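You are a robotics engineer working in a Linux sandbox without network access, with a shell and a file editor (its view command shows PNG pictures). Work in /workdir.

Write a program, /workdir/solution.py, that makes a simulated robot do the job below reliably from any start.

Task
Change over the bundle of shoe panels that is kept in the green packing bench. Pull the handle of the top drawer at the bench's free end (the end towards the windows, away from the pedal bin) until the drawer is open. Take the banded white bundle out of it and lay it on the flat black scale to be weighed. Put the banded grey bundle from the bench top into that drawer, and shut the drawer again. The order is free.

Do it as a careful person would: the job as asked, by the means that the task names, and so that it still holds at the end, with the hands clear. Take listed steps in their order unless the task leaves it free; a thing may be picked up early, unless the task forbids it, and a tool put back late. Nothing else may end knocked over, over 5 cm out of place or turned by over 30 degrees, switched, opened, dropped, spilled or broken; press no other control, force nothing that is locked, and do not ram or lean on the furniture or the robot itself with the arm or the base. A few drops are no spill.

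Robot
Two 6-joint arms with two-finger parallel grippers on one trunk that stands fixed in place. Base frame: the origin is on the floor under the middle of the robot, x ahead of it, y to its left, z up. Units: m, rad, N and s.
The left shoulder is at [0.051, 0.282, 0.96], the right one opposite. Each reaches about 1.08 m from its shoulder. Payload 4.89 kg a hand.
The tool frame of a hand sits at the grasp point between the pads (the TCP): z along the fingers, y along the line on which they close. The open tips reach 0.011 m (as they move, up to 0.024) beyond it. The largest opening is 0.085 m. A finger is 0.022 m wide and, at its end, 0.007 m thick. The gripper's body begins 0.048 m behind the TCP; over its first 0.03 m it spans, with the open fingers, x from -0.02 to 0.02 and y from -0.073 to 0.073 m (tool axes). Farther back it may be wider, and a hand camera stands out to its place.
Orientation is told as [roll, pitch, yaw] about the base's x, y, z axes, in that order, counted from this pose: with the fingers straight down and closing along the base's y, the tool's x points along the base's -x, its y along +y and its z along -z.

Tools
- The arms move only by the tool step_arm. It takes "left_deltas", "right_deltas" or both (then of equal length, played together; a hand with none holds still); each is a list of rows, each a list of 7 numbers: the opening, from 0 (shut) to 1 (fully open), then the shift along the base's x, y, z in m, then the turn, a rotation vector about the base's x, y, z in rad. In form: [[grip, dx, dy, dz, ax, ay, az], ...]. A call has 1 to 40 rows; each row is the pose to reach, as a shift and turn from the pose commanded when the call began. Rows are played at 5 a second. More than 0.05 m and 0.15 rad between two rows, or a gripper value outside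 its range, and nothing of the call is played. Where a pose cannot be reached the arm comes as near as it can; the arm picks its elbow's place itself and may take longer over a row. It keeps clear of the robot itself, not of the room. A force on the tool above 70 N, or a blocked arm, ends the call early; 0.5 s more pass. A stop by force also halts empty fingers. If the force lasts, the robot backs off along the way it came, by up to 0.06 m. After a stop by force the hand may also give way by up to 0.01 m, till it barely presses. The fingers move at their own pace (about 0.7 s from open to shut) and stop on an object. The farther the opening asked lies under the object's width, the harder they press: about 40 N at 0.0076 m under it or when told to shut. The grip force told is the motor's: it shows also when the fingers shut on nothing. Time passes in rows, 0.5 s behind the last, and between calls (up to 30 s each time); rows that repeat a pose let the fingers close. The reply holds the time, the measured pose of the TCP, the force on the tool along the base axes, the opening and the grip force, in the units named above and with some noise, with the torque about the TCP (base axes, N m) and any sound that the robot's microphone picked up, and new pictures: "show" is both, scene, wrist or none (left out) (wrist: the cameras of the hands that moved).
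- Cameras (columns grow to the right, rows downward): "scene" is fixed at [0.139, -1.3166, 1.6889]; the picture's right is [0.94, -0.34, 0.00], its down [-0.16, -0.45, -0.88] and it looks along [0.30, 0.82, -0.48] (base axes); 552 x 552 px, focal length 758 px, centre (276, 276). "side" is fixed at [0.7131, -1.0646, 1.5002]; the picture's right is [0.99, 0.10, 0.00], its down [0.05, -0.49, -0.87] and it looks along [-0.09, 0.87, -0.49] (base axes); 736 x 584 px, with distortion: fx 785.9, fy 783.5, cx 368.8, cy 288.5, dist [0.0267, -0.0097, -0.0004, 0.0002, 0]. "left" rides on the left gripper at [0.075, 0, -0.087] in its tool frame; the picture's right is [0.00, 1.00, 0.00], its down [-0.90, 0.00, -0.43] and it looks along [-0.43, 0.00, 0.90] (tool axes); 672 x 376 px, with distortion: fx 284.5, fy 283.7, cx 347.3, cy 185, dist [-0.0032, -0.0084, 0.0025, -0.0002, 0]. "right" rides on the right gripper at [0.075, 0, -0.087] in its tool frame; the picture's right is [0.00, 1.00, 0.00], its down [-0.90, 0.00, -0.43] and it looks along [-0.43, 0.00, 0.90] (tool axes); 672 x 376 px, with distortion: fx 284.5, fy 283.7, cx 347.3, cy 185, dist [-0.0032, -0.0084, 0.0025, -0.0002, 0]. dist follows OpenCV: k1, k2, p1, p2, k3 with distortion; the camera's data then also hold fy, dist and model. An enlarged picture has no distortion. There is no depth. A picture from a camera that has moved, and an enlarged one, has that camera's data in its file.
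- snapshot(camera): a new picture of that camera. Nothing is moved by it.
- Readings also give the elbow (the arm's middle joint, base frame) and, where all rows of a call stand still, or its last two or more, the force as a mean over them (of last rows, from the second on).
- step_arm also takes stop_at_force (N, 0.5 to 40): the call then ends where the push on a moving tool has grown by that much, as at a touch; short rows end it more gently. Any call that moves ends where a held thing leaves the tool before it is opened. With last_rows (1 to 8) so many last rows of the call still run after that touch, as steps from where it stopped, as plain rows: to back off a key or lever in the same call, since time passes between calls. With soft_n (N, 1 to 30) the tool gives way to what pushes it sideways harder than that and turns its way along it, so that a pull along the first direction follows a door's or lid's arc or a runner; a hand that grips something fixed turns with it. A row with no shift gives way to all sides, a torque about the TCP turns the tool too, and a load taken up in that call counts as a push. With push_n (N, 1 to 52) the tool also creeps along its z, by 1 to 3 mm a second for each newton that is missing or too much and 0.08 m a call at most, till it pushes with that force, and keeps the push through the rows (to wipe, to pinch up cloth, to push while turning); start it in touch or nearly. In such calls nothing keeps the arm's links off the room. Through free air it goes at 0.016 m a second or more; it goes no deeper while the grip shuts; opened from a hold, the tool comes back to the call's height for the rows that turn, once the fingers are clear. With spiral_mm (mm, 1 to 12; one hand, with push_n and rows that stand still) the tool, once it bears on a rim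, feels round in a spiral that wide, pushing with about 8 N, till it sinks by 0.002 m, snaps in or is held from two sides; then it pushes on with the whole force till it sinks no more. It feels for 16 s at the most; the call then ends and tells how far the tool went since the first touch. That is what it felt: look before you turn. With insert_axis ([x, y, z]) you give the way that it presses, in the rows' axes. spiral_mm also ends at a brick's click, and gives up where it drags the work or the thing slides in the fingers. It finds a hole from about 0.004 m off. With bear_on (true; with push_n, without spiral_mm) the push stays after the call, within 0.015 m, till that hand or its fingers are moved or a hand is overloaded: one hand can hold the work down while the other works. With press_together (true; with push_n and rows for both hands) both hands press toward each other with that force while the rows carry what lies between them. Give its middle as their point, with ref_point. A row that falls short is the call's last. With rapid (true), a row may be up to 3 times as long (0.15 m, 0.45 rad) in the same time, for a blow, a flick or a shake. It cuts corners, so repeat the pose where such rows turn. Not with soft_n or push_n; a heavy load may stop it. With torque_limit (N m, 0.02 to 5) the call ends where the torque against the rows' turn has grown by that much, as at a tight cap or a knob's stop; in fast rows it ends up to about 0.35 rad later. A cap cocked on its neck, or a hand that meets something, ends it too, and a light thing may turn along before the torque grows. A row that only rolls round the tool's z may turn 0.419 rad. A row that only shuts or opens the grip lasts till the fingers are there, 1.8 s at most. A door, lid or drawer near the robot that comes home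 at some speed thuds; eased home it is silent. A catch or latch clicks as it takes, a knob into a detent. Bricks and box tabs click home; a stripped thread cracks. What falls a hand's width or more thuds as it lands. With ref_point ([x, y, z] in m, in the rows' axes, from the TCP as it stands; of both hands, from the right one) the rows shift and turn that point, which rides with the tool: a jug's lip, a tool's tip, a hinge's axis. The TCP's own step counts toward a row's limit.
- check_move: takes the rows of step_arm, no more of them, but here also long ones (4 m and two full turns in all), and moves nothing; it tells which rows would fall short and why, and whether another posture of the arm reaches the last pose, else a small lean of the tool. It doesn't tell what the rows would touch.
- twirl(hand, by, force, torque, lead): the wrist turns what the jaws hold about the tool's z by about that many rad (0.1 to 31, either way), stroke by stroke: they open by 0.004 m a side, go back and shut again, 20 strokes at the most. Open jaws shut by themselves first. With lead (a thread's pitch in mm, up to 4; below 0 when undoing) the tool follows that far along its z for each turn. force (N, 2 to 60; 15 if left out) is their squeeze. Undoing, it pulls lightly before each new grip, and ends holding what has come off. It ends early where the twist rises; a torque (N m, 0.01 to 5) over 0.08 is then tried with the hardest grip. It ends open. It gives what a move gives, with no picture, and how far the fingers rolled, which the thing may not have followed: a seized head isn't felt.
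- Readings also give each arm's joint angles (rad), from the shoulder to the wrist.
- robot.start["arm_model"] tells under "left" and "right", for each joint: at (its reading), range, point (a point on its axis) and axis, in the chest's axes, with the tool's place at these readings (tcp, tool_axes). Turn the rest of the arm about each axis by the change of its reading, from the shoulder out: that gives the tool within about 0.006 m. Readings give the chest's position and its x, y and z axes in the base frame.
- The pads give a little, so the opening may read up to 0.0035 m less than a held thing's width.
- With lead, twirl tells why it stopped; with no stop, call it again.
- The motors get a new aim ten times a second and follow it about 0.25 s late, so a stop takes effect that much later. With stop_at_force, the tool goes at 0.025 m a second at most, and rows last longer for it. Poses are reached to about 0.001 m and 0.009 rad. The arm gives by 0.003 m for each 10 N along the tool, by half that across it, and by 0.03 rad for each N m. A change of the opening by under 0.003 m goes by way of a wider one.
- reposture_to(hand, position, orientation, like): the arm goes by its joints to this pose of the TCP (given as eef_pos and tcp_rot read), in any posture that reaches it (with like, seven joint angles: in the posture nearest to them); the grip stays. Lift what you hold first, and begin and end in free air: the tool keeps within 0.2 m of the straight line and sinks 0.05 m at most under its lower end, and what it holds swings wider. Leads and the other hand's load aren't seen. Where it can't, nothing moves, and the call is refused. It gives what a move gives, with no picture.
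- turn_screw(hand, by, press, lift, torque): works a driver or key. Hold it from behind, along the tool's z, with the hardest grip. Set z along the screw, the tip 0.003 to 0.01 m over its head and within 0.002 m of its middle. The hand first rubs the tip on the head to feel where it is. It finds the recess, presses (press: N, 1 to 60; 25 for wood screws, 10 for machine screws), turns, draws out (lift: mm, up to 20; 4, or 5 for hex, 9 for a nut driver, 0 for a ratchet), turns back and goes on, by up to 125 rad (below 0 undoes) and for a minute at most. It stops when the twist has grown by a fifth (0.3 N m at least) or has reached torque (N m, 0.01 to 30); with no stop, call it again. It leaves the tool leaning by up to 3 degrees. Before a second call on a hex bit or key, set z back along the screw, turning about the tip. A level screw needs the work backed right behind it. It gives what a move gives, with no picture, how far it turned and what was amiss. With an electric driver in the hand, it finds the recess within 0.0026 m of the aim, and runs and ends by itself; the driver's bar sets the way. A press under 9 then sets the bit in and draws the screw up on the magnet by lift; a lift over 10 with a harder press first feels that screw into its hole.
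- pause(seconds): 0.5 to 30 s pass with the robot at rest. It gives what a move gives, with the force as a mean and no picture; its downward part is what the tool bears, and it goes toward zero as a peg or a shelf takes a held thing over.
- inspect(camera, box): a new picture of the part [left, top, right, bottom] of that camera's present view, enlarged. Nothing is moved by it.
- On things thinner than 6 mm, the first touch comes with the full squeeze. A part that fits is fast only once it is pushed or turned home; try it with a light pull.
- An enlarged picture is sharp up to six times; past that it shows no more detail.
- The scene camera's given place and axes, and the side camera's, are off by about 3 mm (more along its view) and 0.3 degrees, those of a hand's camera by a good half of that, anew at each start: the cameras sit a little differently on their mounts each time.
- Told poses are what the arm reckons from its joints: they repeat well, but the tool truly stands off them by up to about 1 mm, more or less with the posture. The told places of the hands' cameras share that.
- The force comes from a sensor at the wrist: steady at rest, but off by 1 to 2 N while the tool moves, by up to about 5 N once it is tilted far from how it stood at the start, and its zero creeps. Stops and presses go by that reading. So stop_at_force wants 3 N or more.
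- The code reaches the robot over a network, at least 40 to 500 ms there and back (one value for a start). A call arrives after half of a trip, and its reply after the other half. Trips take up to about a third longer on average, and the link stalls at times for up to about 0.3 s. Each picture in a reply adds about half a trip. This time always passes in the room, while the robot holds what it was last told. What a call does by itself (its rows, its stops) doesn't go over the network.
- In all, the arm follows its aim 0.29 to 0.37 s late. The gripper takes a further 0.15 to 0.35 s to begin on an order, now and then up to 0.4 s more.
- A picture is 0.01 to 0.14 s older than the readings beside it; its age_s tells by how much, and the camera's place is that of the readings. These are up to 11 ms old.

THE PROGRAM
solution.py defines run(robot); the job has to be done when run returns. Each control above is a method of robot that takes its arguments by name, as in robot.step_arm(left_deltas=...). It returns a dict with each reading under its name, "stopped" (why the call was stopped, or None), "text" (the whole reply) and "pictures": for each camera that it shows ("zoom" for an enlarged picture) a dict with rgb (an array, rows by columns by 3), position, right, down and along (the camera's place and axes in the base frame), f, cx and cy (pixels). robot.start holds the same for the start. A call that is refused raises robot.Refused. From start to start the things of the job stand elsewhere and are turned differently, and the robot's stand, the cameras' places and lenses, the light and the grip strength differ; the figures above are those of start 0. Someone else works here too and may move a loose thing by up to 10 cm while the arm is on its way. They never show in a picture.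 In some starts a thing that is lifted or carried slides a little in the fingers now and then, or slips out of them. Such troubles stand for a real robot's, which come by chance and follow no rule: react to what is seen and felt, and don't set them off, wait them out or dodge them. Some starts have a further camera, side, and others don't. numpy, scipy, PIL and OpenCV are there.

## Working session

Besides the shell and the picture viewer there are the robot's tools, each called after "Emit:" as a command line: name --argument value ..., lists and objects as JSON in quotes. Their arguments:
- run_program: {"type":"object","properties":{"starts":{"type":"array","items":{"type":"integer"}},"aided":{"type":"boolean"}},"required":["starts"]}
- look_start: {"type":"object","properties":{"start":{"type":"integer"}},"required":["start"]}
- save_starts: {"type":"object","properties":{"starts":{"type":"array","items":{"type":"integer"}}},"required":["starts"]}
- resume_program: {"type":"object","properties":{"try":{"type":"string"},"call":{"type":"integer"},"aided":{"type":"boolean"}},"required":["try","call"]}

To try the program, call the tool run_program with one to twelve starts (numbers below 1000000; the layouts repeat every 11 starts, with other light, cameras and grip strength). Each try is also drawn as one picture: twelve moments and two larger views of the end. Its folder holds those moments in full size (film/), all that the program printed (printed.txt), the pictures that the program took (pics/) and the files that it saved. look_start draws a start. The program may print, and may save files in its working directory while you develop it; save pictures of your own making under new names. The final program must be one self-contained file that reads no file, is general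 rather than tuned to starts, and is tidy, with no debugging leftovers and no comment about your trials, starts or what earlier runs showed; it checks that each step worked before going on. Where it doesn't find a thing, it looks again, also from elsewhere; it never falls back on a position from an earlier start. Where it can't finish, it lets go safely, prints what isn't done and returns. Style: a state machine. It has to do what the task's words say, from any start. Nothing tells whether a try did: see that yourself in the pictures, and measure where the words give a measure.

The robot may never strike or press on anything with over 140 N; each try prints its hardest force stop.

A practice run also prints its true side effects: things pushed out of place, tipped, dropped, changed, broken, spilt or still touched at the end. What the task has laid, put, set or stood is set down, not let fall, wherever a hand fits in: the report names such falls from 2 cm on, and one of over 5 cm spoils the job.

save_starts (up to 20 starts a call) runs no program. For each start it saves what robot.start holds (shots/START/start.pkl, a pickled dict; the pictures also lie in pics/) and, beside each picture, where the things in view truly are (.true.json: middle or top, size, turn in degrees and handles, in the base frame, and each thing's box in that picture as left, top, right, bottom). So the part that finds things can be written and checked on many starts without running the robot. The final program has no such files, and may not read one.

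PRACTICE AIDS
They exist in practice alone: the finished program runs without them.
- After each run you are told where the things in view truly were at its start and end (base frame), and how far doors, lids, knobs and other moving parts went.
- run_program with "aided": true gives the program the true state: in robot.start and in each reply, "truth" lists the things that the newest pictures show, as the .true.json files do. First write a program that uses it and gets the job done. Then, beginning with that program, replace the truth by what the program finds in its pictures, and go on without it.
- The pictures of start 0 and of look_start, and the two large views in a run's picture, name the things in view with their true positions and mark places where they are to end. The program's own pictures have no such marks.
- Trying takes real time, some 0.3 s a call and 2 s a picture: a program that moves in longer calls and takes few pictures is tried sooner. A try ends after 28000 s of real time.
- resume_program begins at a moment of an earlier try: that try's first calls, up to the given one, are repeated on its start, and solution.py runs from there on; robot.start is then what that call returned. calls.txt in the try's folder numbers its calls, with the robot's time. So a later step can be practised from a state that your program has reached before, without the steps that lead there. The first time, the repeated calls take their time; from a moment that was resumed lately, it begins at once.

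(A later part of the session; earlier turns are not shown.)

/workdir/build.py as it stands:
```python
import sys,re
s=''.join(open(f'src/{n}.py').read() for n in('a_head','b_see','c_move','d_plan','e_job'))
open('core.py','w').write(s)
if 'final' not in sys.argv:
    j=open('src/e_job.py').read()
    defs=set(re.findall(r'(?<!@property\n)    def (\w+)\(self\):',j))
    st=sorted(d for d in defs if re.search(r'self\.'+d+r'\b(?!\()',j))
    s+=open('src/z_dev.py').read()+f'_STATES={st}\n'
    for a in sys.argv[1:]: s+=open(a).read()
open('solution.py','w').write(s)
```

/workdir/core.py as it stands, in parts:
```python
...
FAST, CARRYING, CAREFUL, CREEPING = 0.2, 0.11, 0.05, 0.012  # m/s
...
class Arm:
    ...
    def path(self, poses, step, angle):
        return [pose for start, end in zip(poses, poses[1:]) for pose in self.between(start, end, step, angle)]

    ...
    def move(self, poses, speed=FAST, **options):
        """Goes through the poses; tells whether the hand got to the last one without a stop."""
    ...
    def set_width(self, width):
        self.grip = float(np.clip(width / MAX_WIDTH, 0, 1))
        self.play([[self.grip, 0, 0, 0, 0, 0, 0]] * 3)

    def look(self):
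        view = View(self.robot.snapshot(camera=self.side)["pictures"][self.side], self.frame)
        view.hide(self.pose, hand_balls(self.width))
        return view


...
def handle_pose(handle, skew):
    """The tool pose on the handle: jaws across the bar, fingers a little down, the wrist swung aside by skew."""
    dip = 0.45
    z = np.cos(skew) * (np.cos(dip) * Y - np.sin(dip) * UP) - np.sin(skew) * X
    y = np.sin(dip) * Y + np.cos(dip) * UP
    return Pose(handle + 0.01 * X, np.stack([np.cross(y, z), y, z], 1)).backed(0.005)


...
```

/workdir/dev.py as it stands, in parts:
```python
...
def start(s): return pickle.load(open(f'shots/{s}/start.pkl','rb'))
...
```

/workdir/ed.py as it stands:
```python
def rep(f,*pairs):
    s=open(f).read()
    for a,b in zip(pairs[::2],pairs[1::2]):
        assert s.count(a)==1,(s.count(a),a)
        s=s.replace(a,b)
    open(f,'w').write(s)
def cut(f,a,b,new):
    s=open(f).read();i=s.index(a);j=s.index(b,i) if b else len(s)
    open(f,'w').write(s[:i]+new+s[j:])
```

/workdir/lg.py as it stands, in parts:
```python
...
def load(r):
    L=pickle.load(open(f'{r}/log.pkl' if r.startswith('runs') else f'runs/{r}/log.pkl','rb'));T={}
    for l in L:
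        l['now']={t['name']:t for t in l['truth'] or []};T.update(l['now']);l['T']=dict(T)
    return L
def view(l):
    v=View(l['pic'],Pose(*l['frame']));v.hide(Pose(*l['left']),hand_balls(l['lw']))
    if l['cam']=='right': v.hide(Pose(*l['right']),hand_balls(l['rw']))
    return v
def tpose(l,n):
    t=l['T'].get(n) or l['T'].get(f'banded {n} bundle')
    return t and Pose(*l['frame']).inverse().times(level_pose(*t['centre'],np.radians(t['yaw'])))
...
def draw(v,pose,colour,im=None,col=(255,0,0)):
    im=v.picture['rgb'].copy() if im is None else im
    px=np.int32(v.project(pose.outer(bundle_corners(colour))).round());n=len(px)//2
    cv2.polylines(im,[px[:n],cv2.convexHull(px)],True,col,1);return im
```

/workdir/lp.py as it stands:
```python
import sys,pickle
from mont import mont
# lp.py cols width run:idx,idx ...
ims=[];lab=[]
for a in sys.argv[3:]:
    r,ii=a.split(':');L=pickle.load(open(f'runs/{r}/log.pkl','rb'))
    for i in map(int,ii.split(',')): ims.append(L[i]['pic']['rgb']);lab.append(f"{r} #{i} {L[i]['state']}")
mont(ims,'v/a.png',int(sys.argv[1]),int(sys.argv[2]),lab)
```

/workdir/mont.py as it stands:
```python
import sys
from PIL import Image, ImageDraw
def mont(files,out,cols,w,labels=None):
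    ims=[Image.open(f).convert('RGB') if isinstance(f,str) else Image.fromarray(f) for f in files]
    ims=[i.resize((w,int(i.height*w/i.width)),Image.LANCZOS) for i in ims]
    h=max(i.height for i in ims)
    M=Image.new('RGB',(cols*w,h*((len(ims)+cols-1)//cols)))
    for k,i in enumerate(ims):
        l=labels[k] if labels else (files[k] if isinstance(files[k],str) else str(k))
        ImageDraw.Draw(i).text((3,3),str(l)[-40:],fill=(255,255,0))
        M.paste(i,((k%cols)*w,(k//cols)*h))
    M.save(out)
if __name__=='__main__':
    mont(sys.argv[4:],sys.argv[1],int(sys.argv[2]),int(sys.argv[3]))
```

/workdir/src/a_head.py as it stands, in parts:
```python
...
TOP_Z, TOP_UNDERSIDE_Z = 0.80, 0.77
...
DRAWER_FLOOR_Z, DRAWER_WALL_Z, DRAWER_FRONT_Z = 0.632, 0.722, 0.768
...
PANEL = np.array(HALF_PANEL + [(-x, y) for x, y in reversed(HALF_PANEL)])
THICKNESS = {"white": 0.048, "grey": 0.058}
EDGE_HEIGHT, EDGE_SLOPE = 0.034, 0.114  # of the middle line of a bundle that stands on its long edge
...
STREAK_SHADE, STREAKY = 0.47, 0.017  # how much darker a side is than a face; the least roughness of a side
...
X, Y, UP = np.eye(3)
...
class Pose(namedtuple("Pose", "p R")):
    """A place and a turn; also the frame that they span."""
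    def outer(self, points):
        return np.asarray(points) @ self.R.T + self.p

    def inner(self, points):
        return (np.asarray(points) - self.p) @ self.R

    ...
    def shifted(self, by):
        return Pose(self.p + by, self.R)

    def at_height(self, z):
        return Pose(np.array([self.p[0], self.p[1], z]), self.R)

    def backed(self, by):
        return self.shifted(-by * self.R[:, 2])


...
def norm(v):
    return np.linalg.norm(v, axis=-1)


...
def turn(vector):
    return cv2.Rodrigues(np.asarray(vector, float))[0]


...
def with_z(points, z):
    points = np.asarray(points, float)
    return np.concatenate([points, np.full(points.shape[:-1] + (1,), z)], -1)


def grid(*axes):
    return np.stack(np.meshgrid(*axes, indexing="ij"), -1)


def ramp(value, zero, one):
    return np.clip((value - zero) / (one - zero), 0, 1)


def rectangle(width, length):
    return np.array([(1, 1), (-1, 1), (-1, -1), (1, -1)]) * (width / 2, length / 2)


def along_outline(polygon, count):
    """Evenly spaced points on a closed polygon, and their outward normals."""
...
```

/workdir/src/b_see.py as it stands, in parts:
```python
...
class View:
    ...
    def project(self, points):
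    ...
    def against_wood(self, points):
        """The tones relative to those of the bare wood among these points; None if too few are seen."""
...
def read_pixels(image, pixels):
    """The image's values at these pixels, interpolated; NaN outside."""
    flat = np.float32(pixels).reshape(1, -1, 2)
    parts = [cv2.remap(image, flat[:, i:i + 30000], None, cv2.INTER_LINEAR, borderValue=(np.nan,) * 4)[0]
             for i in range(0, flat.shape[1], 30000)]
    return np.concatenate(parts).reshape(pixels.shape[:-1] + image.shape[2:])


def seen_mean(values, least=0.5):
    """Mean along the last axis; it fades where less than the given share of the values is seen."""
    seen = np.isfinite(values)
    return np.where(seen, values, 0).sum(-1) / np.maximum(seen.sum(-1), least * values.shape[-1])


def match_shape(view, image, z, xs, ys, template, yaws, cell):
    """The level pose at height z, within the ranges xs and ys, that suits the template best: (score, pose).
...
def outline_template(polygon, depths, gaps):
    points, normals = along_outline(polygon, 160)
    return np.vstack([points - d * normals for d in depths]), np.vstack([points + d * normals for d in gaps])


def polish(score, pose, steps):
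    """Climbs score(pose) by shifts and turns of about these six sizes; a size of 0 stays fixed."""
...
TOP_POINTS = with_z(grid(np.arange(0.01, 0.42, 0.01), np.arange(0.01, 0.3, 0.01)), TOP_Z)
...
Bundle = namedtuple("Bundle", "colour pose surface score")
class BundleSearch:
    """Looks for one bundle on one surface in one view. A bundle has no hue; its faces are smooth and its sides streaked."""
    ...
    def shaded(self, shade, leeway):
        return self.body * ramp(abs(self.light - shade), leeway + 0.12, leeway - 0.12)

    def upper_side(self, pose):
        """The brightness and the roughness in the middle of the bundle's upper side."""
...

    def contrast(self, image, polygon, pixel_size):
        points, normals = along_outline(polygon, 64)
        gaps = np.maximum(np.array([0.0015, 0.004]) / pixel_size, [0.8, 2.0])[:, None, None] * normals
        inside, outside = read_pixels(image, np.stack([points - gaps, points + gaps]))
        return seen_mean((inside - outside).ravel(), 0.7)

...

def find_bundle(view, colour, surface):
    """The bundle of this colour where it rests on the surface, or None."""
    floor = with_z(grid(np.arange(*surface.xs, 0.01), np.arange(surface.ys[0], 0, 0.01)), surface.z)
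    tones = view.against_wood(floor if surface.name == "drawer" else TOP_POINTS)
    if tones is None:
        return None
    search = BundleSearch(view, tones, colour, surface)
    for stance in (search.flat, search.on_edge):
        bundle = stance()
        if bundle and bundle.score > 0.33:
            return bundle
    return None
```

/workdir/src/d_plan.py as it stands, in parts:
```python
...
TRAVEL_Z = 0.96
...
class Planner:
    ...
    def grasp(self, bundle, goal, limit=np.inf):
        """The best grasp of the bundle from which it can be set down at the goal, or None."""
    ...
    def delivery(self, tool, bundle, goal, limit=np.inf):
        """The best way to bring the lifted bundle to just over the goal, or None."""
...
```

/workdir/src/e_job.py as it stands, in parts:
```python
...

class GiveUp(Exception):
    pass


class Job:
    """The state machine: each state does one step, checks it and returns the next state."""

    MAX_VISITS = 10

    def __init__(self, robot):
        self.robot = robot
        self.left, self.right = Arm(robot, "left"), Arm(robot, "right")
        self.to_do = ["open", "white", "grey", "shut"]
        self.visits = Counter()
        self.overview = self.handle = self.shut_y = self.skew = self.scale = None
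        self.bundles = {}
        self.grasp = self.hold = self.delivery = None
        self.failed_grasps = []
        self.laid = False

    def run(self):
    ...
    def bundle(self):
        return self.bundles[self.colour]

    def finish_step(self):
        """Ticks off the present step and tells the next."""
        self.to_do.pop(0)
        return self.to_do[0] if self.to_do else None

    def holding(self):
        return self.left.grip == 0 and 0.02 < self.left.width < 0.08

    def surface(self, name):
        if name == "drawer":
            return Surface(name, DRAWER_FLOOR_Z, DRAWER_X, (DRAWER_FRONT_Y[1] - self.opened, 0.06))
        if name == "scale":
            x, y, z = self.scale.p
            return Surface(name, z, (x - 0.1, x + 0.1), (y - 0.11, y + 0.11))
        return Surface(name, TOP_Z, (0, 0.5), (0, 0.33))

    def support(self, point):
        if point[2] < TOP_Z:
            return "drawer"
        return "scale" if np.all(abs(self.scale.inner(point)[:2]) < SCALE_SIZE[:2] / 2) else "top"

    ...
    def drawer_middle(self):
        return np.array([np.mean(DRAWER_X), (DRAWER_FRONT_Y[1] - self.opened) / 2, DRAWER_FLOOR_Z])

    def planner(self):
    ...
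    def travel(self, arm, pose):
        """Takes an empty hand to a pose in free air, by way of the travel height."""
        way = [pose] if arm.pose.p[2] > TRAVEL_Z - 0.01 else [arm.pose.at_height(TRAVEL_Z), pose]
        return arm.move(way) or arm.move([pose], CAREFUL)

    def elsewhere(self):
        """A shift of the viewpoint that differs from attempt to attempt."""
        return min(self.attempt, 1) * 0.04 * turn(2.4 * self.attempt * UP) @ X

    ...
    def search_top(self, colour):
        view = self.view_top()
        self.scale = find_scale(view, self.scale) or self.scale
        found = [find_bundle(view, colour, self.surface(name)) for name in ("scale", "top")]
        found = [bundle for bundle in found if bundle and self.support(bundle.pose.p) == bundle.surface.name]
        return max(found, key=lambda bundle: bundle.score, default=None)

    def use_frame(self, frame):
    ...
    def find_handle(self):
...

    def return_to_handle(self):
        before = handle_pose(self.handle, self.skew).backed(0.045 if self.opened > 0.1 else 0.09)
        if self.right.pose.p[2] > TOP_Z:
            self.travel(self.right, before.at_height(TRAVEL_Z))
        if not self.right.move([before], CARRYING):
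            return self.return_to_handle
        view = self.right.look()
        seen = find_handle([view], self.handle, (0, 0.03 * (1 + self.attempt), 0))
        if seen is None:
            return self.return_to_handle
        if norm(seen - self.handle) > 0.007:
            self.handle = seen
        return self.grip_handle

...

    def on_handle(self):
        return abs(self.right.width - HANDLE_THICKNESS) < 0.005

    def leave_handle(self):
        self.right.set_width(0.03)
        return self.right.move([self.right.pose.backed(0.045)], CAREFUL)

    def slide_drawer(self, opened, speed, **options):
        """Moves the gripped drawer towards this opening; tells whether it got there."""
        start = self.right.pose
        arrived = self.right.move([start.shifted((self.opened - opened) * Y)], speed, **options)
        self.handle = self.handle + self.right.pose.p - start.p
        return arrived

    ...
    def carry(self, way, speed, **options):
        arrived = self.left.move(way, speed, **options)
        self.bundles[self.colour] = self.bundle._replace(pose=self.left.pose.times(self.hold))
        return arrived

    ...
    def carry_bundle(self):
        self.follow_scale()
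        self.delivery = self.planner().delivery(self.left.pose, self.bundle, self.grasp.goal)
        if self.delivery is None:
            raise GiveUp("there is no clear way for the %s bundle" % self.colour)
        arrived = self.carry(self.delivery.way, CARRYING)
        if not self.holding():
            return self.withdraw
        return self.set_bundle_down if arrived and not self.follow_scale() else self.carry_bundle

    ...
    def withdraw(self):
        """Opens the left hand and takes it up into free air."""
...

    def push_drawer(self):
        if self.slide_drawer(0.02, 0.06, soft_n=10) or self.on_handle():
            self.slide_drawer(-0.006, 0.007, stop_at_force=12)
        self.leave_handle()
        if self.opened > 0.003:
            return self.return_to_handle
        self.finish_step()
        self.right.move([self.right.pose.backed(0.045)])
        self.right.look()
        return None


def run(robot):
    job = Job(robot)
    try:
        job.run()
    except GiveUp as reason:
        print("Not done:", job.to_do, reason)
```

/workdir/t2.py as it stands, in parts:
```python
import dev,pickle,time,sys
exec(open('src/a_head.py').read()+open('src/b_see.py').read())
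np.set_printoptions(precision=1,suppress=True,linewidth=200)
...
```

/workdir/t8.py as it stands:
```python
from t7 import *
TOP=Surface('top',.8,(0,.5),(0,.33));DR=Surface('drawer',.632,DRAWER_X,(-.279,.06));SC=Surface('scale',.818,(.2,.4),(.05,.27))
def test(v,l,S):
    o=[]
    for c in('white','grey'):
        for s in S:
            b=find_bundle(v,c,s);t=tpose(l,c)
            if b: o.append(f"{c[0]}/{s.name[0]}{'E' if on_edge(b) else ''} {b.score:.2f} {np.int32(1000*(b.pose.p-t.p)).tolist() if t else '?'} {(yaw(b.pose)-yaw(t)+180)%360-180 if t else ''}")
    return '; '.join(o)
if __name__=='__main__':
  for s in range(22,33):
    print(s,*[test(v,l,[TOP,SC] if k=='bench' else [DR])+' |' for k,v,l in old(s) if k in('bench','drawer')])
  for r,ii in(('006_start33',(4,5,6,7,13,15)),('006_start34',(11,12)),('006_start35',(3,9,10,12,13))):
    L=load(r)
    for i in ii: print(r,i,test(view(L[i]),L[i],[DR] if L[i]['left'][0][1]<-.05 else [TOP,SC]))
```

```bash
cd /workdir; python3 - <<'E'
from ed import *
cut('src/e_job.py','    def push_drawer(self):',None,'''    def push_drawer(self):
        """Pushes the drawer nearly in, then eases it against its stop."""
        near = self.slide_drawer(0.012, 0.06, soft_n=10)
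        stopped = near and not self.slide_drawer(-0.012, 0.004, stop_at_force=12)
        self.leave_handle()
        return self.check_drawer if stopped and self.opened < 0.008 else self.return_to_handle

    def check_drawer(self):
        self.right.move([handle_pose(self.handle, self.skew).backed(0.09)], CARRYING)
        self.look_at_handle()
        if self.opened > 0.008:
            return self.return_to_handle
        self.finish_step()
        return None

    def let_go(self):
        """Frees both hands; a bundle is lowered until it rests on something."""
        if self.right.grip == 0:
            self.leave_handle()
        if self.holding():
            self.left.move([self.left.pose.at_height(DRAWER_FLOOR_Z)], 0.02, stop_at_force=4)
        if self.grasp:
            self.withdraw()


def run(robot):
    job = Job(robot)
    try:
        job.run()
        print("Done: the white bundle is on the scale, the grey one is in the drawer, and the drawer is shut.")
    except (GiveUp, robot.Refused) as reason:
        print("Not done: %s (%s)." % ("; ".join(STEPS[step] for step in job.to_do), reason))
        try:
            job.let_go()
        except robot.Refused as refusal:
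            print("The hands could not be cleared (%s)." % refusal)
''')
cut('src/e_job.py','    def return_to_handle(self):','    def on_handle','''    def look_at_handle(self):
        """Follows the handle if the drawer has been moved; tells whether it was seen."""
        seen = find_handle([self.right.look()], self.handle, (0, 0.03 * (1 + self.attempt), 0))
        if seen is not None and norm(seen - self.handle) > 0.007:
            self.handle = seen
        return seen is not None

    def return_to_handle(self):
        before = handle_pose(self.handle, self.skew).backed(0.045 if self.opened > 0.1 else 0.09)
        if self.right.pose.p[2] > TOP_Z:
            self.travel(self.right, before.at_height(TRAVEL_Z))
        arrived = self.right.move([before.shifted(abs(self.elsewhere()) * X)], CARRYING)
        return self.grip_handle if arrived and self.look_at_handle() else self.return_to_handle

    def grip_handle(self):
        pose = handle_pose(self.handle + self.felt_rise * UP, self.skew)
        self.right.set_width(0.03)
        self.right.move([pose.backed(0.035)], CAREFUL)
        if not self.right.move([pose], CAREFUL, stop_at_force=5):
            self.right.move([self.right.pose.backed(0.005)], CAREFUL)
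        if norm(self.right.pose.p - pose.p) < 0.012:
            self.right.set_width(0)
            if self.on_handle():
                self.felt_rise += pose.inner(self.right.pose.p)[1]
                return self.pull_drawer if self.to_do[0] == "open" else self.push_drawer
        self.leave_handle()
        return self.return_to_handle if self.opened > 0.02 or self.to_do[0] == "shut" else self.find_handle

''')
rep('src/e_job.py','''class GiveUp(Exception):
    pass
''','''STEPS = {"open": "open the drawer", "white": "lay the white bundle on the scale",
         "grey": "put the grey bundle into the drawer", "shut": "shut the drawer"}


class GiveUp(Exception):
    """The job can't be finished."""
''','["open", "white", "grey", "shut"]','list(STEPS)','MAX_VISITS = 10','MAX_VISITS = 12',
'''        self.failed_grasps = []
''','''        self.failed_grasps = []
        self.felt_rise = 0.0  # how much higher the jaws found the handle than the cameras did
''','''        found = [bundle for bundle in found if bundle and self.support(bundle.pose.p) == bundle.surface.name]
        return max(found, key=lambda bundle: bundle.score, default=None)
''','''        return max(filter(None, found), default=None,
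                   key=lambda bundle: bundle.score + 0.3 * (self.support(bundle.pose.p) == bundle.surface.name))
''','''        self.delivery = self.planner().delivery(self.left.pose, self.bundle, self.grasp.goal)
''','''        planner = self.planner()
        self.delivery = (planner.delivery(self.left.pose, self.bundle, self.grasp.goal)
                         or planner.delivery(self.left.pose, self.bundle, self.drawer_middle()))
''')
E
cat > hook_drop.py <<'E'
_done=set()
def _HOOK(job,name,f):
    if name=='carry_bundle' and job.colour not in _done:
        _done.add(job.colour);r=np.random.default_rng(int(1e4*job.robot.start['left_eef_pos'][0])+len(_done));a=job.left;mode=r.integers(3)
        d=job.planner().delivery(a.pose,job.bundle,job.grasp.goal);way=a.path([a.pose]+d.way,.02,.12)
        if mode==0:
            job.carry([a.pose.at_height(.92),Pose(np.array([.22,-.14,.92]),a.pose.R)],.1);ax=job.bundle.pose.R[:,1]
            p=min((Pose(a.pose.p,turn(s*1.1*ax)@a.pose.R) for s in(1,-1)),key=lambda p:-p.R[0,2]);a.move([p],.1)
        else: a.move(way[:int(len(way)*r.uniform(.35,.9))],.1)
        a.set_width(.085);a.set_width(0);job.carry([a.pose],.1);print('drop',job.colour,mode,a.pose.p.round(2))
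        if mode==0: a.move([Pose(a.pose.p+.05*UP,d.way[0].R)])
        return job.withdraw
    return f(job)
E
python3 build.py hook_drop.py
```

```text
(no output)
```

Emit:
run_program --starts '[112,114,115,116,118,119]' --aided true

```text
start 112: the program ran to its end; ended at 230 s after 94 calls; force stops 0; side effects: white bundle was dropped, not set down; grey bundle was dropped, not set down; picture: runs/008_start112/film.png
truly, at the start (base frame, m): left top drawer middle [0.866, 0.173, 0.664], slid to 0.0 (shut 0.0, open 0.33); kitchen scale pan top [0.918, 0.112, 0.818], turned -45.0 degrees; banded grey bundle middle [0.759, 0.178, 0.829], turned 123.0 degrees
truly, at the end (base frame, m): left top drawer middle [0.866, 0.173, 0.664], slid to -0.0 (shut 0.0, open 0.33); banded white bundle middle [0.917, 0.115, 0.842], turned -73.0 degrees; kitchen scale pan top [0.918, 0.112, 0.818], turned -45.0 degrees; banded grey bundle middle [0.838, 0.192, 0.661], turned 157.0 degrees; kitchen scale tare button middle [0.883, -0.001, 0.819], slid to -0.0 (shut 0.0, open 0.002); kitchen scale middle [0.905, 0.099, 0.809], turned -45.0 degrees; open plastic bag middle [1.068, -0.04, 0.824]; left cupboard door middle [0.757, 0.063, 0.341], turned to 0.0 degrees (shut 0.0, open 105.0); rubber band middle [1.088, 0.141, 0.801]
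truly, parts that move: left top drawer slides from 0 (shut) to 330 (open) mm: 0 at the start, 0 to 328.6 on the way, -0 at the end; kitchen scale tare button slides from 0 (shut) to 2 (open) mm: -0 at the start, -0 to -0 on the way, -0 at the end; left cupboard door turns from 0 (shut) to 105 (open) degrees: 0 at the start, 0 to 0 on the way, 0 at the end; middle top drawer slides from 0 (shut) to 330 (open) mm: 0 at the start, 0 to 0 on the way, 0 at the end
drop white 2 [ 0.27 -0.02  0.88]
61 carry_bundle step_arm l t=152.1 p=[0.22, -0.14, 0.92] F=[2.4, -3.0, -4.2] w=0.0852 thud 
drop grey 0 [ 0.22 -0.14  0.92]
Done: the white bundle is on the scale, the grey one is in the drawer, and the drawer is shut.
49 states {'grip_handle': 2, 'find_bundle': 6, 'reach_bundle': 4, 'grip_bundle': 4, 'lift_bundle': 4, 'carry_bundle': 4}

start 114: the program ran to its end; ended at 308 s after 119 calls; force stops 0; side effects: none; picture: runs/008_start114/film.png
truly, at the start (base frame, m): left top drawer middle [0.866, 0.173, 0.664], slid to 0.0 (shut 0.0, open 0.33); kitchen scale pan top [0.918, 0.112, 0.818], turned -45.0 degrees; banded grey bundle middle [0.801, 0.275, 0.829], turned -171.0 degrees; kitchen scale tare button middle [0.883, -0.001, 0.819], slid to -0.0 (shut 0.0, open 0.002)
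truly, at the end (base frame, m): left top drawer middle [0.866, 0.173, 0.664], slid to -0.0 (shut 0.0, open 0.33); banded white bundle middle [0.917, 0.116, 0.842], turned -136.0 degrees; kitchen scale pan top [0.918, 0.111, 0.818], turned -45.0 degrees; banded grey bundle middle [0.839, 0.181, 0.661], turned 178.0 degrees; kitchen scale tare button middle [0.884, -0.002, 0.819], slid to -0.0 (shut 0.0, open 0.002); kitchen scale middle [0.906, 0.098, 0.809], turned -45.0 degrees; open plastic bag middle [1.068, -0.04, 0.824]; left cupboard door middle [0.757, 0.063, 0.341], turned to 0.0 degrees (shut 0.0, open 105.0); rubber band middle [1.088, 0.141, 0.801]
truly, parts that move: left top drawer slides from 0 (shut) to 330 (open) mm: 0 at the start, 0 to 330 on the way, -0 at the end; kitchen scale tare button slides from 0 (shut) to 2 (open) mm: -0 at the start, -0 to 1.6 on the way, -0 at the end; left cupboard door turns from 0 (shut) to 105 (open) degrees: 0 at the start, 0 to 0 on the way, 0 at the end; middle top drawer slides from 0 (shut) to 330 (open) mm: 0 at the start, 0 to 0 on the way, 0 at the end
26 carry_bundle step_arm l t=70.9 p=[0.292, 0.078, 0.88] F=[0.2, 0.5, 0.3] w=0.0853 click 
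27 carry_bundle step_arm l t=73.4 p=[0.291, 0.079, 0.882] F=[1.4, 0.7, 4.2] w=0.0499 click 
drop white 1 [0.29 0.08 0.88]
38 grip_bundle step_arm l t=98.3 p=[0.295, 0.079, 0.847] F=[0.7, 0.4, 0.4] w=0.0496 click, click 
drop grey 2 [ 0.19 -0.04  0.88]
Done: the white bundle is on the scale, the grey one is in the drawer, and the drawer is shut.
59 states {'grip_handle': 2, 'find_bundle': 8, 'reach_bundle': 4, 'grip_bundle': 4, 'lift_bundle': 4, 'carry_bundle': 4, 'drag_bundle': 2}

start 115: the program ran to its end; ended at 253 s after 100 calls; force stops 0; side effects: grey bundle was dropped, not set down; banded grey bundle was let fall 10 cm into its place; picture: runs/008_start115/film.png
truly, at the start (base frame, m): left top drawer middle [0.831, 0.138, 0.664], slid to 0.0 (shut 0.0, open 0.33); kitchen scale pan top [0.882, 0.076, 0.818], turned -45.0 degrees; banded grey bundle middle [0.688, 0.135, 0.829], turned -29.0 degrees; kitchen scale tare button middle [0.848, -0.036, 0.819], slid to -0.0 (shut 0.0, open 0.002)
truly, at the end (base frame, m): left top drawer middle [0.831, 0.138, 0.664], slid to 0.0 (shut 0.0, open 0.33); banded white bundle middle [0.882, 0.074, 0.842], turned -158.0 degrees; kitchen scale pan top [0.882, 0.076, 0.818], turned -45.0 degrees; banded grey bundle middle [0.835, 0.138, 0.661], turned -43.0 degrees; kitchen scale tare button middle [0.848, -0.036, 0.819], slid to -0.0 (shut 0.0, open 0.002); kitchen scale middle [0.87, 0.063, 0.809], turned -45.0 degrees; open plastic bag middle [1.032, -0.075, 0.824]; left cupboard door middle [0.721, 0.027, 0.341], turned to 0.0 degrees (shut 0.0, open 105.0); rubber band middle [1.053, 0.105, 0.801]
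truly, parts that move: left top drawer slides from 0 (shut) to 330 (open) mm: 0 at the start, 0 to 328.8 on the way, 0 at the end; kitchen scale tare button slides from 0 (shut) to 2 (open) mm: -0 at the start, -0 to -0 on the way, -0 at the end; left cupboard door turns from 0 (shut) to 105 (open) degrees: 0 at the start, 0 to 0 on the way, 0 at the end; middle top drawer slides from 0 (shut) to 330 (open) mm: 0 at the start, 0 to 0 on the way, 0 at the end
27 carry_bundle step_arm l t=74.0 p=[0.248, 0.033, 0.877] F=[0.1, 0.1, -0.2] w=0.0851 thud 
drop white 1 [0.25 0.03 0.88]
drop grey 2 [ 0.22 -0.15  0.77]
Done: the white bundle is on the scale, the grey one is in the drawer, and the drawer is shut.
49 states {'grip_handle': 2, 'find_bundle': 6, 'reach_bundle': 4, 'grip_bundle': 4, 'lift_bundle': 4, 'carry_bundle': 4}

start 116: the program ran to its end; ended at 227 s after 98 calls; force stops 0; side effects: grey bundle was dropped, not set down; banded grey bundle was let fall 13 cm into its place; picture: runs/008_start116/film.png
truly, at the start (base frame, m): left top drawer middle [0.796, 0.173, 0.664], slid to 0.0 (shut 0.0, open 0.33); kitchen scale pan top [0.847, 0.112, 0.818], turned -45.0 degrees; banded grey bundle middle [0.613, 0.191, 0.829], turned -83.0 degrees; kitchen scale middle [0.834, 0.099, 0.809], turned -45.0 degrees; kitchen scale tare button middle [0.812, -0.001, 0.819], slid to -0.0 (shut 0.0, open 0.002)
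truly, at the end (base frame, m): left top drawer middle [0.796, 0.173, 0.664], slid to 0.0 (shut 0.0, open 0.33); banded white bundle middle [0.844, 0.112, 0.842], turned -36.0 degrees; kitchen scale pan top [0.847, 0.112, 0.818], turned -45.0 degrees; banded grey bundle middle [0.8, 0.176, 0.661], turned -113.0 degrees; kitchen scale tare button middle [0.812, -0.001, 0.819], slid to -0.0 (shut 0.0, open 0.002); kitchen scale middle [0.834, 0.099, 0.809], turned -45.0 degrees; open plastic bag middle [0.997, -0.04, 0.824]; left cupboard door middle [0.686, 0.063, 0.341], turned to 0.0 degrees (shut 0.0, open 105.0); rubber band middle [1.018, 0.141, 0.801]
truly, parts that move: left top drawer slides from 0 (shut) to 330 (open) mm: 0 at the start, 0 to 328.4 on the way, 0 at the end; kitchen scale tare button slides from 0 (shut) to 2 (open) mm: -0 at the start, -0 to -0 on the way, -0 at the end; left cupboard door turns from 0 (shut) to 105 (open) degrees: 0 at the start, 0 to 0 on the way, 0 at the end; middle top drawer slides from 0 (shut) to 330 (open) mm: 0 at the start, 0 to 0 on the way, 0 at the end
drop white 1 [0.29 0.13 0.88]
62 carry_bundle step_arm l t=145.9 p=[0.215, -0.142, 0.805] F=[-0.4, 0.7, -0.2] w=0.0853 thud 
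drop grey 2 [ 0.22 -0.14  0.8 ]
Done: the white bundle is on the scale, the grey one is in the drawer, and the drawer is shut.
49 states {'grip_handle': 2, 'find_bundle': 6, 'reach_bundle': 4, 'grip_bundle': 4, 'lift_bundle': 4, 'carry_bundle': 4}

start 118: the program ran to its end; ended at 310 s after 121 calls; force stops 0; side effects: white bundle was dropped, not set down; white bundle doesn't lie flat; banded white bundle was let fall 21 cm into its place; picture: runs/008_start118/film.png
truly, at the start (base frame, m): left top drawer middle [0.831, 0.208, 0.664], slid to 0.0 (shut 0.0, open 0.33); kitchen scale pan top [0.883, 0.147, 0.818], turned -45.0 degrees; banded grey bundle middle [0.758, 0.31, 0.829], turned 45.0 degrees; yellow tray middle [0.926, 0.474, 0.835], turned 45.0 degrees; kitchen scale middle [0.87, 0.134, 0.809], turned -45.0 degrees; kitchen scale tare button middle [0.848, 0.034, 0.819], slid to -0.0 (shut 0.0, open 0.002)
truly, at the end (base frame, m): left top drawer middle [0.599, -0.023, 0.664], slid to 0.3276 (shut 0.0, open 0.33); banded white bundle middle [0.711, -0.042, 0.691], turned -94.0 degrees; kitchen scale pan top [0.883, 0.147, 0.818], turned -45.0 degrees; banded grey bundle middle [0.758, 0.31, 0.829], turned 45.0 degrees; band drawer top [0.645, 0.023, 0.632], turned 45.0 degrees; kitchen scale tare button middle [0.848, 0.034, 0.819], slid to -0.0 (shut 0.0, open 0.002); kitchen scale middle [0.87, 0.134, 0.809], turned -45.0 degrees; open plastic bag middle [1.032, -0.005, 0.824]
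truly, parts that move: left top drawer slides from 0 (shut) to 330 (open) mm: 0 at the start, 0 to 327.6 on the way, 327.6 at the end; kitchen scale tare button slides from 0 (shut) to 2 (open) mm: -0 at the start, -0 to -0 on the way, -0 at the end; left cupboard door turns from 0 (shut) to 105 (open) degrees: 0 at the start, 0 to 0 on the way, 0 at the end; middle top drawer slides from 0 (shut) to 330 (open) mm: 0 at the start, 0 to 0 on the way, 0 at the end
28 carry_bundle step_arm l t=65.9 p=[0.22, -0.14, 0.92] F=[1.8, 0.6, -2.8] w=0.0851 thud 
drop white 0 [ 0.22 -0.14  0.92]
Not done: lay the white bundle on the scale; put the grey bundle into the drawer; shut the drawer (the step 'find bundle' kept failing).
70 states {'grip_handle': 1, 'find_bundle': 12, 'reach_bundle': 12, 'grip_bundle': 1, 'lift_bundle': 1, 'carry_bundle': 1}

start 119: the program ran to its end; ended at 291 s after 112 calls; force stops 0; side effects: grey bundle was dropped, not set down; banded grey bundle was let fall 17 cm into its place; picture: runs/008_start119/film.png
truly, at the start (base frame, m): left top drawer middle [0.902, 0.208, 0.664], slid to 0.0 (shut 0.0, open 0.33); kitchen scale pan top [0.953, 0.147, 0.818], turned -45.0 degrees; banded grey bundle middle [0.73, 0.195, 0.829], turned -109.0 degrees
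truly, at the end (base frame, m): left top drawer middle [0.902, 0.208, 0.664], slid to -0.0 (shut 0.0, open 0.33); banded white bundle middle [0.952, 0.146, 0.842], turned 80.0 degrees; kitchen scale pan top [0.953, 0.147, 0.818], turned -45.0 degrees; banded grey bundle middle [0.909, 0.21, 0.661], turned -118.0 degrees; kitchen scale tare button middle [0.919, 0.034, 0.819], slid to -0.0 (shut 0.0, open 0.002); kitchen scale middle [0.94, 0.134, 0.809], turned -45.0 degrees; open plastic bag middle [1.103, -0.005, 0.824]; left cupboard door middle [0.792, 0.098, 0.341], turned to 0.0 degrees (shut 0.0, open 105.0); rubber band middle [1.124, 0.176, 0.801]
truly, parts that move: left top drawer slides from 0 (shut) to 330 (open) mm: 0 at the start, 0 to 329 on the way, -0 at the end; kitchen scale tare button slides from 0 (shut) to 2 (open) mm: -0 at the start, -0 to -0 on the way, -0 at the end; left cupboard door turns from 0 (shut) to 105 (open) degrees: 0 at the start, 0 to 0 on the way, 0 at the end; middle top drawer slides from 0 (shut) to 330 (open) mm: 0 at the start, 0 to 0 on the way, 0 at the end
26 carry_bundle step_arm l t=64.1 p=[0.22, -0.14, 0.92] F=[1.9, 3.5, -2.1] w=0.0853 thud 
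drop white 0 [ 0.22 -0.14  0.92]
drop grey 2 [ 0.21 -0.14  0.84]
Done: the white bundle is on the scale, the grey one is in the drawer, and the drawer is shut.
63 states {'grip_handle': 2, 'find_bundle': 8, 'reach_bundle': 6, 'grip_bundle': 5, 'lift_bundle': 5, 'carry_bundle': 5}
```

```bash
cd /workdir; for s in 112 114 119; do echo == $s; grep -E "est |find_bundle snapshot.*\||set_bundle_down step|grip_bundle step.*w=0.0[0-7]|drag_bundle step" runs/008_start$s/log.txt | sed 's/stopped in row.*/STOP/; s/step_arm l //; s/ x=\[.*at=/ at=/' | cut -c1-150 | tail -n +5; done; grep -E "est |snapshot.*\|" runs/008_start118/log.txt | sed -n 6,12p | cut -c1-130
```

```text
== 112
33 find_bundle snapshot left #4 | white [0.213, -0.177, 0.656] y-12.0 t180
   est white drawer [0.211, -0.176, 0.656] y167 t0 s=0.80
   est white drawer [0.212, -0.177, 0.656] y168 t0 s=0.91 cost=0.2 z=[ 0.06  0.29 -0.96] at=[ 0.    -0.006  0.004]
39 grip_bundle t=98.0 p=[0.214, -0.172, 0.662] F=[-0.9, 1.4, 4.4] w=0.0489  
44 set_bundle_down t=112.2 p=[0.299, 0.18, 0.848] F=[0.0, -0.1, -0.6] w=0.0483  STOP
50 find_bundle snapshot left #8 | white [0.297, 0.177, 0.842] y-28.0 t180
   est white scale [0.294, 0.176, 0.842] y153 t0 s=0.76
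   est grey top [0.141, 0.11, 0.829] y171 t0 s=0.76
   est grey top [0.142, 0.11, 0.829] y171 t0 s=0.67 cost=0.1 z=[ 0.  0. -1.] at=[-0.    -0.006  0.   ]
57 grip_bundle t=140.1 p=[0.143, 0.116, 0.83] F=[-1.9, 0.4, 3.7] w=0.0471  
67 find_bundle snapshot left #11 | grey [0.314, -0.142, 0.666] y96.0 t90
   est grey drawer [0.312, -0.141, 0.666] y-173 t90 s=0.86
   est grey drawer [0.313, -0.141, 0.666] y-173 t90 s=0.94 cost=1.5 z=[ 0.17 -0.13 -0.98] at=[-0.016 -0.004  0.   ]
72 grip_bundle t=175.9 p=[0.312, -0.135, 0.682] F=[-0.2, -0.3, 2.9] w=0.0456  
75 set_bundle_down t=185.4 p=[0.206, -0.141, 0.683] F=[0.9, -1.2, -5.3] w=0.0432  STOP
79 find_bundle snapshot left #13 | grey [0.187, -0.154, 0.661] y202.0 t0
   est grey drawer [0.188, -0.152, 0.661] y-155 t0 s=0.72
== 114
33 find_bundle snapshot left #4 | white [0.297, 0.078, 0.843] y-91.0 t1
   est white scale [0.301, 0.083, 0.842] y-90 t0 s=0.55
   est white scale [0.3, 0.079, 0.842] y-90 t0 s=0.82 cost=0.2 z=[ 0.3   0.   -0.96] at=[ 0.    -0.006  0.004]
38 grip_bundle t=98.3 p=[0.295, 0.079, 0.847] F=[0.7, 0.4, 0.4] w=0.0496 click, click 
43 set_bundle_down t=108.1 p=[0.291, 0.173, 0.846] F=[0.1, 1.0, 1.5] w=0.0496  STOP
48 find_bundle snapshot left #8 | white [0.293, 0.174, 0.842] y-91.0 t0
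   est white scale [0.294, 0.177, 0.842] y-90 t0 s=0.62
   est grey top [0.1, 0.208, 0.829] y-123 t0 s=0.73
   est grey top [0.1, 0.206, 0.829] y-124 t0 s=0.67 cost=0.0 z=[ 0.  0. -1.] at=[ 0.    -0.006  0.   ]
55 grip_bundle t=133.2 p=[0.096, 0.21, 0.831] F=[-1.0, 0.0, 5.4] w=0.0484  
65 find_bundle snapshot left #11 | grey [0.299, -0.034, 0.666] y22.0 t90
   est grey drawer [0.299, -0.031, 0.666] y113 t90 s=0.83
66 drag_bundle step_arm cpu=0.7 l t=159.9 p=[0.18, -0.183, 0.993] F=[-0.2, 0.2, 0.3] w=0.0203  
67 drag_bundle t=165.3 p=[0.274, -0.065, 0.965] F=[0.3, 0.2, 0.0] w=0.02  
68 drag_bundle t=167.3 p=[0.291, -0.046, 0.96] F=[0.5, 0.7, 0.2] w=0.02  
69 drag_bundle t=172.1 p=[0.308, -0.028, 0.744] F=[0.6, 0.4, 0.0] w=0.02  
   est grey drawer [0.3, -0.031, 0.666] y112 t90 s=0.80
77 drag_bundle step_arm cpu=0.6 l t=190.6 p=[0.213, -0.183, 0.993] F=[0.0, 0.2, -0.2] w=0.0203  
78 drag_bundle t=196.2 p=[0.283, -0.06, 0.964] F=[0.3, 0.2, -0.4] w=0.0203  
79 drag_bundle t=197.9 p=[0.292, -0.045, 0.96] F=[0.6, 0.3, 0.0] w=0.0203  
80 drag_bundle t=202.8 p=[0.309, -0.028, 0.744] F=[0.6, 1.0, 0.1] w=0.0203  
82 drag_bundle t=206.0 p=[0.311, -0.028, 0.725] F=[0.8, 0.7, 0.1] w=0.0203  STOP
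83 drag_bundle t=209.3 p=[0.31, -0.021, 0.714] F=[-3.1, -0.2, 8.9] w=0.0209  
84 drag_bundle t=213.1 p=[0.289, -0.06, 0.713] F=[3.4, 1.3, 5.9] w=0.0203  
85 drag_bundle t=215.4 p=[0.288, -0.06, 0.736] F=[0.9, 0.1, 0.1] w=0.0203  
91 find_bundle snapshot left #15 | grey [0.288, -0.068, 0.666] y15.0 t90
   est grey drawer [0.29, -0.066, 0.666] y105 t90 s=0.83
   est grey drawer [0.291, -0.066, 0.666] y105 t90 s=0.91 cost=3.3 z=[ 0.22  0.34 -0.91] at=[-0.016 -0.004  0.   ]
96 grip_bundle t=245.9 p=[0.296, -0.064, 0.685] F=[-1.1, 2.9, 8.9] w=0.0484  
99 set_bundle_down t=256.4 p=[0.212, -0.153, 0.688] F=[1.7, 1.1, 2.9] w=0.0473  STOP
104 find_bundle snapshot left #17 | grey [0.191, -0.166, 0.661] y223.0 t180
   est grey drawer [0.191, -0.162, 0.661] y43 t0 s=0.82
== 119
32 find_bundle snapshot left #4 | white [0.269, -0.162, 0.666] y55.0 t90
   est white drawer [0.268, -0.162, 0.666] y145 t90 s=0.83
   est white drawer [0.269, -0.163, 0.666] y146 t90 s=0.88 cost=0.1 z=[ 0.08  0.12 -0.99] at=[-0.016 -0.004 -0.   ]
37 grip_bundle t=88.8 p=[0.272, -0.158, 0.682] F=[-0.2, -0.9, 2.5] w=0.0335  
40 set_bundle_down t=98.3 p=[0.212, -0.128, 0.679] F=[1.6, 2.6, -2.1] w=0.0335  STOP
44 find_bundle snapshot left #6 | white [0.193, -0.127, 0.656] y155.0 t0
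   est white drawer [0.194, -0.129, 0.656] y156 t0 s=0.82
   est white drawer [0.194, -0.13, 0.656] y157 t0 s=0.80 cost=0.5 z=[ 0.12  0.27 -0.96] at=[-0.    -0.006  0.004]
49 grip_bundle t=119.8 p=[0.196, -0.125, 0.663] F=[-3.1, 1.1, 4.6] w=0.0485  
54 set_bundle_down t=132.9 p=[0.298, 0.175, 0.849] F=[0.3, 0.3, 0.0] w=0.0485  STOP
59 find_bundle snapshot left #10 | white [0.297, 0.174, 0.842] y125.0 t0
   est white scale [0.296, 0.172, 0.842] y126 t0 s=0.80
   est grey top [0.106, 0.054, 0.829] y-62 t0 s=0.80
   est grey top [0.105, 0.053, 0.829] y-62 t0 s=0.84 cost=0.0 z=[ 0.  0. -1.] at=[-0.    -0.006  0.   ]
66 grip_bundle t=154.9 p=[0.1, 0.05, 0.83] F=[-2.1, 1.0, 8.2] w=0.0473  
76 find_bundle snapshot left #13 | grey [0.224, -0.139, 0.661] y-78.0 t0
   est grey drawer [0.225, -0.137, 0.661] y-75 t0 s=0.76
   est grey drawer [0.225, -0.137, 0.661] y-75 t0 s=0.76 cost=0.0 z=[ 0.  0. -1.] at=[ 0.    -0.006  0.   ]
   est grey drawer [0.127, -0.139, 0.661] y-70 t0 s=0.74
   est grey drawer [0.125, -0.14, 0.661] y-71 t0 s=0.82 cost=3.6 z=[-0.14 -0.05 -0.99] at=[-0.    -0.006  0.   ]
89 grip_bundle t=237.1 p=[0.12, -0.143, 0.664] F=[-1.4, 1.3, 11.9] w=0.0493  
92 set_bundle_down t=246.2 p=[0.215, -0.141, 0.664] F=[0.4, -0.5, 0.0] w=0.0485  STOP
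97 find_bundle snapshot left #17 | grey [0.22, -0.139, 0.661] y-73.0 t0
   est grey drawer [0.221, -0.137, 0.661] y-71 t0 s=0.79
34 find_bundle snapshot left #4 | white [0.31, -0.077, 0.691] y-49.0 t121
   est white drawer [0.311, -0.085, 0.656] y108 t0 s=0.39
   est white drawer [0.311, -0.085, 0.656] y108 t0 s=0.39 cost=1.7 z=[ 0.28  0.09 -0.96] x=[-0.91 -0.3  -0.3 ] at=[-0.    -0.006  
   est white drawer [0.311, -0.085, 0.656] y109 t0 s=0.42
   est white drawer [0.311, -0.085, 0.656] y109 t0 s=0.42 cost=1.9 z=[ 0.28  0.09 -0.96] x=[-0.91 -0.31 -0.3 ] at=[ 0.    -0.006  
   est white drawer [0.311, -0.085, 0.656] y109 t0 s=0.48
   est white drawer [0.311, -0.085, 0.656] y109 t0 s=0.48 cost=1.9 z=[ 0.28  0.09 -0.96] x=[-0.91 -0.31 -0.3 ] at=[ 0.    -0.006  
```

```bash
cd /workdir; python3 lp.py 2 600 008_start118:4,5 008_start119:4,6
```

```text
(no output)
```

View /workdir/v/a.png

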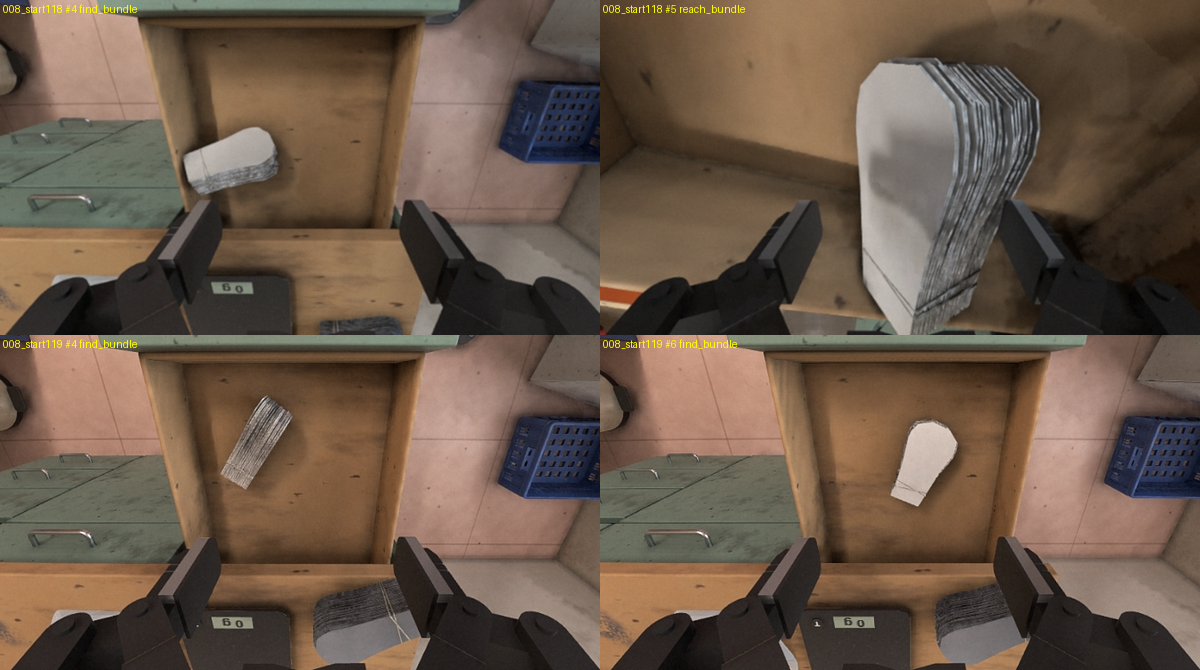

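```bash
cd /workdir; python3 - <<'E'
from ed import *
cut('src/b_see.py','    def contrast(self','def find_bundle(','''    def rate(self, pose, depths=(0.0015, 0.004)):
        """How well the outlines of the bundle and of its face agree with the picture, read this deep on both sides."""
        pixels = self.view.project(pose.outer(self.corners))
        sight = self.view.camera.p - pose.p
        gaps = np.maximum(np.multiply(depths, self.view.focal[0] / norm(sight)), (0.8, 2.0))[:, None, None]

        def contrast(image, polygon):
            points, normals = along_outline(polygon, 64)
            inside, outside = read_pixels(image, np.stack([points - gaps * normals, points + gaps * normals]))
            return seen_mean((inside - outside).ravel(), 0.7)

        face = np.split(pixels, 2)[0 if sight @ pose.R[:, 2] > 0 else 1]
        hull = np.float64(cv2.convexHull(np.float32(pixels))[:, 0])
        share = 0.7 * ramp(abs(pose.R[2, 2]), 0.15, 0.6)
        return share * contrast(self.face, face) + (1 - share) * contrast(self.body, hull)

    def texture_agreement(self, pose):
        """How much more streaked the picture is where this pose shows the sides than where it shows the face."""
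        pixels = np.int32(self.view.project(pose.outer(self.corners)) / 2)
        regions = np.zeros(self.streaks[::2, ::2].shape, np.uint8)
        cv2.fillConvexPoly(regions, cv2.convexHull(pixels), 1)
        cv2.fillPoly(regions, [np.split(pixels, 2)[0 if pose.inner(self.view.camera.p)[2] > 0 else 1]], 2)
        sides, face = (self.streaks[::2, ::2][regions == label] for label in (1, 2))
        return seen_mean(np.r_[sides, 1 - face, 0])

    def settle(self, pose):
        """The best bundle near this pose, either way round."""
        score, pose = max((polish(self.rate, Pose(pose.p, turn(yaw * UP) @ pose.R), (0.004, 0.004, 0, 0, 0, 0.06))
                           for yaw in (0, np.pi)), key=lambda found: found[0])
        return Bundle(self.colour, pose, self.surface, score)

    def match(self, image, outline, height):
        return match_shape(self.view, image, self.surface.z + height, self.surface.xs, self.surface.ys,
                           outline_template(outline, (0.003, 0.007, 0.018), (0.004, 0.008)),
                           np.radians(np.arange(0, 360, 5)), 0.002)

    def flat(self):
        score, top = self.match(self.face, PANEL, THICKNESS[self.colour])
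        pose = top.shifted(-THICKNESS[self.colour] / 2 * UP)
        shade, roughness = self.upper_side(pose)
        if score > 0.3 and abs(shade - self.shade) < self.leeway and roughness < STREAKY:
            self.face = self.shaded(shade, 0.25)
            return self.settle(pose)
        return None

    def on_edge(self):
        score, top = self.match(self.streaks, rectangle(THICKNESS[self.colour], 0.135), 1.5 * EDGE_HEIGHT)
        if score < 0.25:
            return None
        bundle = self.settle(Pose(top.p - EDGE_HEIGHT / 2 * UP, top.R @ turn(EDGE_SLOPE * X) @ turn(np.pi / 2 * Y)))
        shade, roughness = self.upper_side(bundle.pose)
        return bundle if abs(shade + STREAK_SHADE - self.shade) < self.leeway and roughness > STREAKY else None

    def grounded(self, pose):
        """The pose moved along the line of sight until the bundle touches the surface."""
        sight = pose.p - self.view.camera.p
        return pose.shifted(sight / sight[2] * (self.surface.z - pose.outer(self.corners)[:, 2].min()))

    def leaning(self):
        score, seed = self.match(self.body, PANEL, 0.06)
        if score < 0.2:
            return None

        def rating(depths):
            def rate(pose):
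                pose = self.grounded(pose)
                return self.rate(pose, depths) + self.texture_agreement(pose)
            return rate

        poses = [Pose(seed.p, seed.R @ turn(yaw * UP) @ turn(pitch * X) @ turn(roll * Y))
                 for yaw, pitch, roll in product((0, np.pi), (-0.6, 0, 0.6), np.arange(4) * np.pi / 4)]
        for depths, keep in (((0.004, 0.012), 4), ((0.0015, 0.004), 1)):
            fits = [polish(rating(depths), pose, (0.008, 0.008, 0, 0.2, 0.2, 0.2)) for pose in poses]
            poses = [self.grounded(pose) for _, pose in sorted(fits, key=lambda found: -found[0])[:keep]]
        return Bundle(self.colour, poses[0], self.surface, self.rate(poses[0]))


''')
E
python3 build.py
cat > t9.py <<'E'
from t8 import *
def srch(v,c,s): 
    floor = with_z(grid(np.arange(*s.xs, 0.01), np.arange(s.ys[0], 0, 0.01)), s.z)
    return BundleSearch(v,v.against_wood(floor if s.name=='drawer' else TOP_POINTS),c,s)
if __name__=='__main__':
  ims=[]
  for r,ii in(('008_start118',(4,5,6,7,8,10)),('008_start119',(4,6))):
    L=load(r)
    for i in ii:
        v=view(L[i]);t=time.time();S=srch(v,'white',DR);b=S.leaning();print(i,b and (b.pose.p-tpose(L[i],'white').p,b.pose.R[:,1],np.degrees(np.arccos(abs(b.pose.R[2,2]))).round(),round(b.score,2),round(S.texture_agreement(b.pose),2)),round(time.time()-t,1))
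        if b:
            u,w=np.int32(v.project(b.pose.p));k=int(30/norm(v.camera.p-b.pose.p));ims.append(cv2.getRectSubPix(draw(v,b.pose if b.pose.R[2,2]>0 else Pose(b.pose.p,b.pose.R@turn(np.pi*Y)),'white'),(2*k,2*k),(float(u),float(w))))
  mont(ims,'v/a.png',4,280)
E
python3 t9.py
```

```text
4 (array([ 0., -0.,  0.]), array([-0.89, -0.22, -0.4 ]), np.float64(61.0), np.float64(0.59), np.float64(0.78)) 1.3
5 (array([-0.,  0., -0.]), array([-0.9 , -0.21, -0.37]), np.float64(58.0), np.float64(0.71), np.float64(0.9)) 1.4
6 (array([ 0., -0.,  0.]), array([-0.89, -0.23, -0.38]), np.float64(62.0), np.float64(0.59), np.float64(0.78)) 1.3
7 (array([-0.,  0., -0.]), array([-0.9 , -0.21, -0.37]), np.float64(58.0), np.float64(0.72), np.float64(0.9)) 1.5
8 (array([ 0., -0.,  0.]), array([-0.9 , -0.21, -0.38]), np.float64(63.0), np.float64(0.59), np.float64(0.79)) 1.3
10 (array([ 0., -0.,  0.]), array([-0.9 , -0.21, -0.39]), np.float64(62.0), np.float64(0.58), np.float64(0.79)) 1.3
4 (array([-0.  , -0.  ,  0.01]), array([-0.55, -0.78,  0.31]), np.float64(87.0), np.float64(0.81), np.float64(0.96)) 1.3
6 (array([ 0.  , -0.  ,  0.01]), array([-0.41, -0.91, -0.07]), np.float64(8.0), np.float64(0.82), np.float64(0.61)) 1.2
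```

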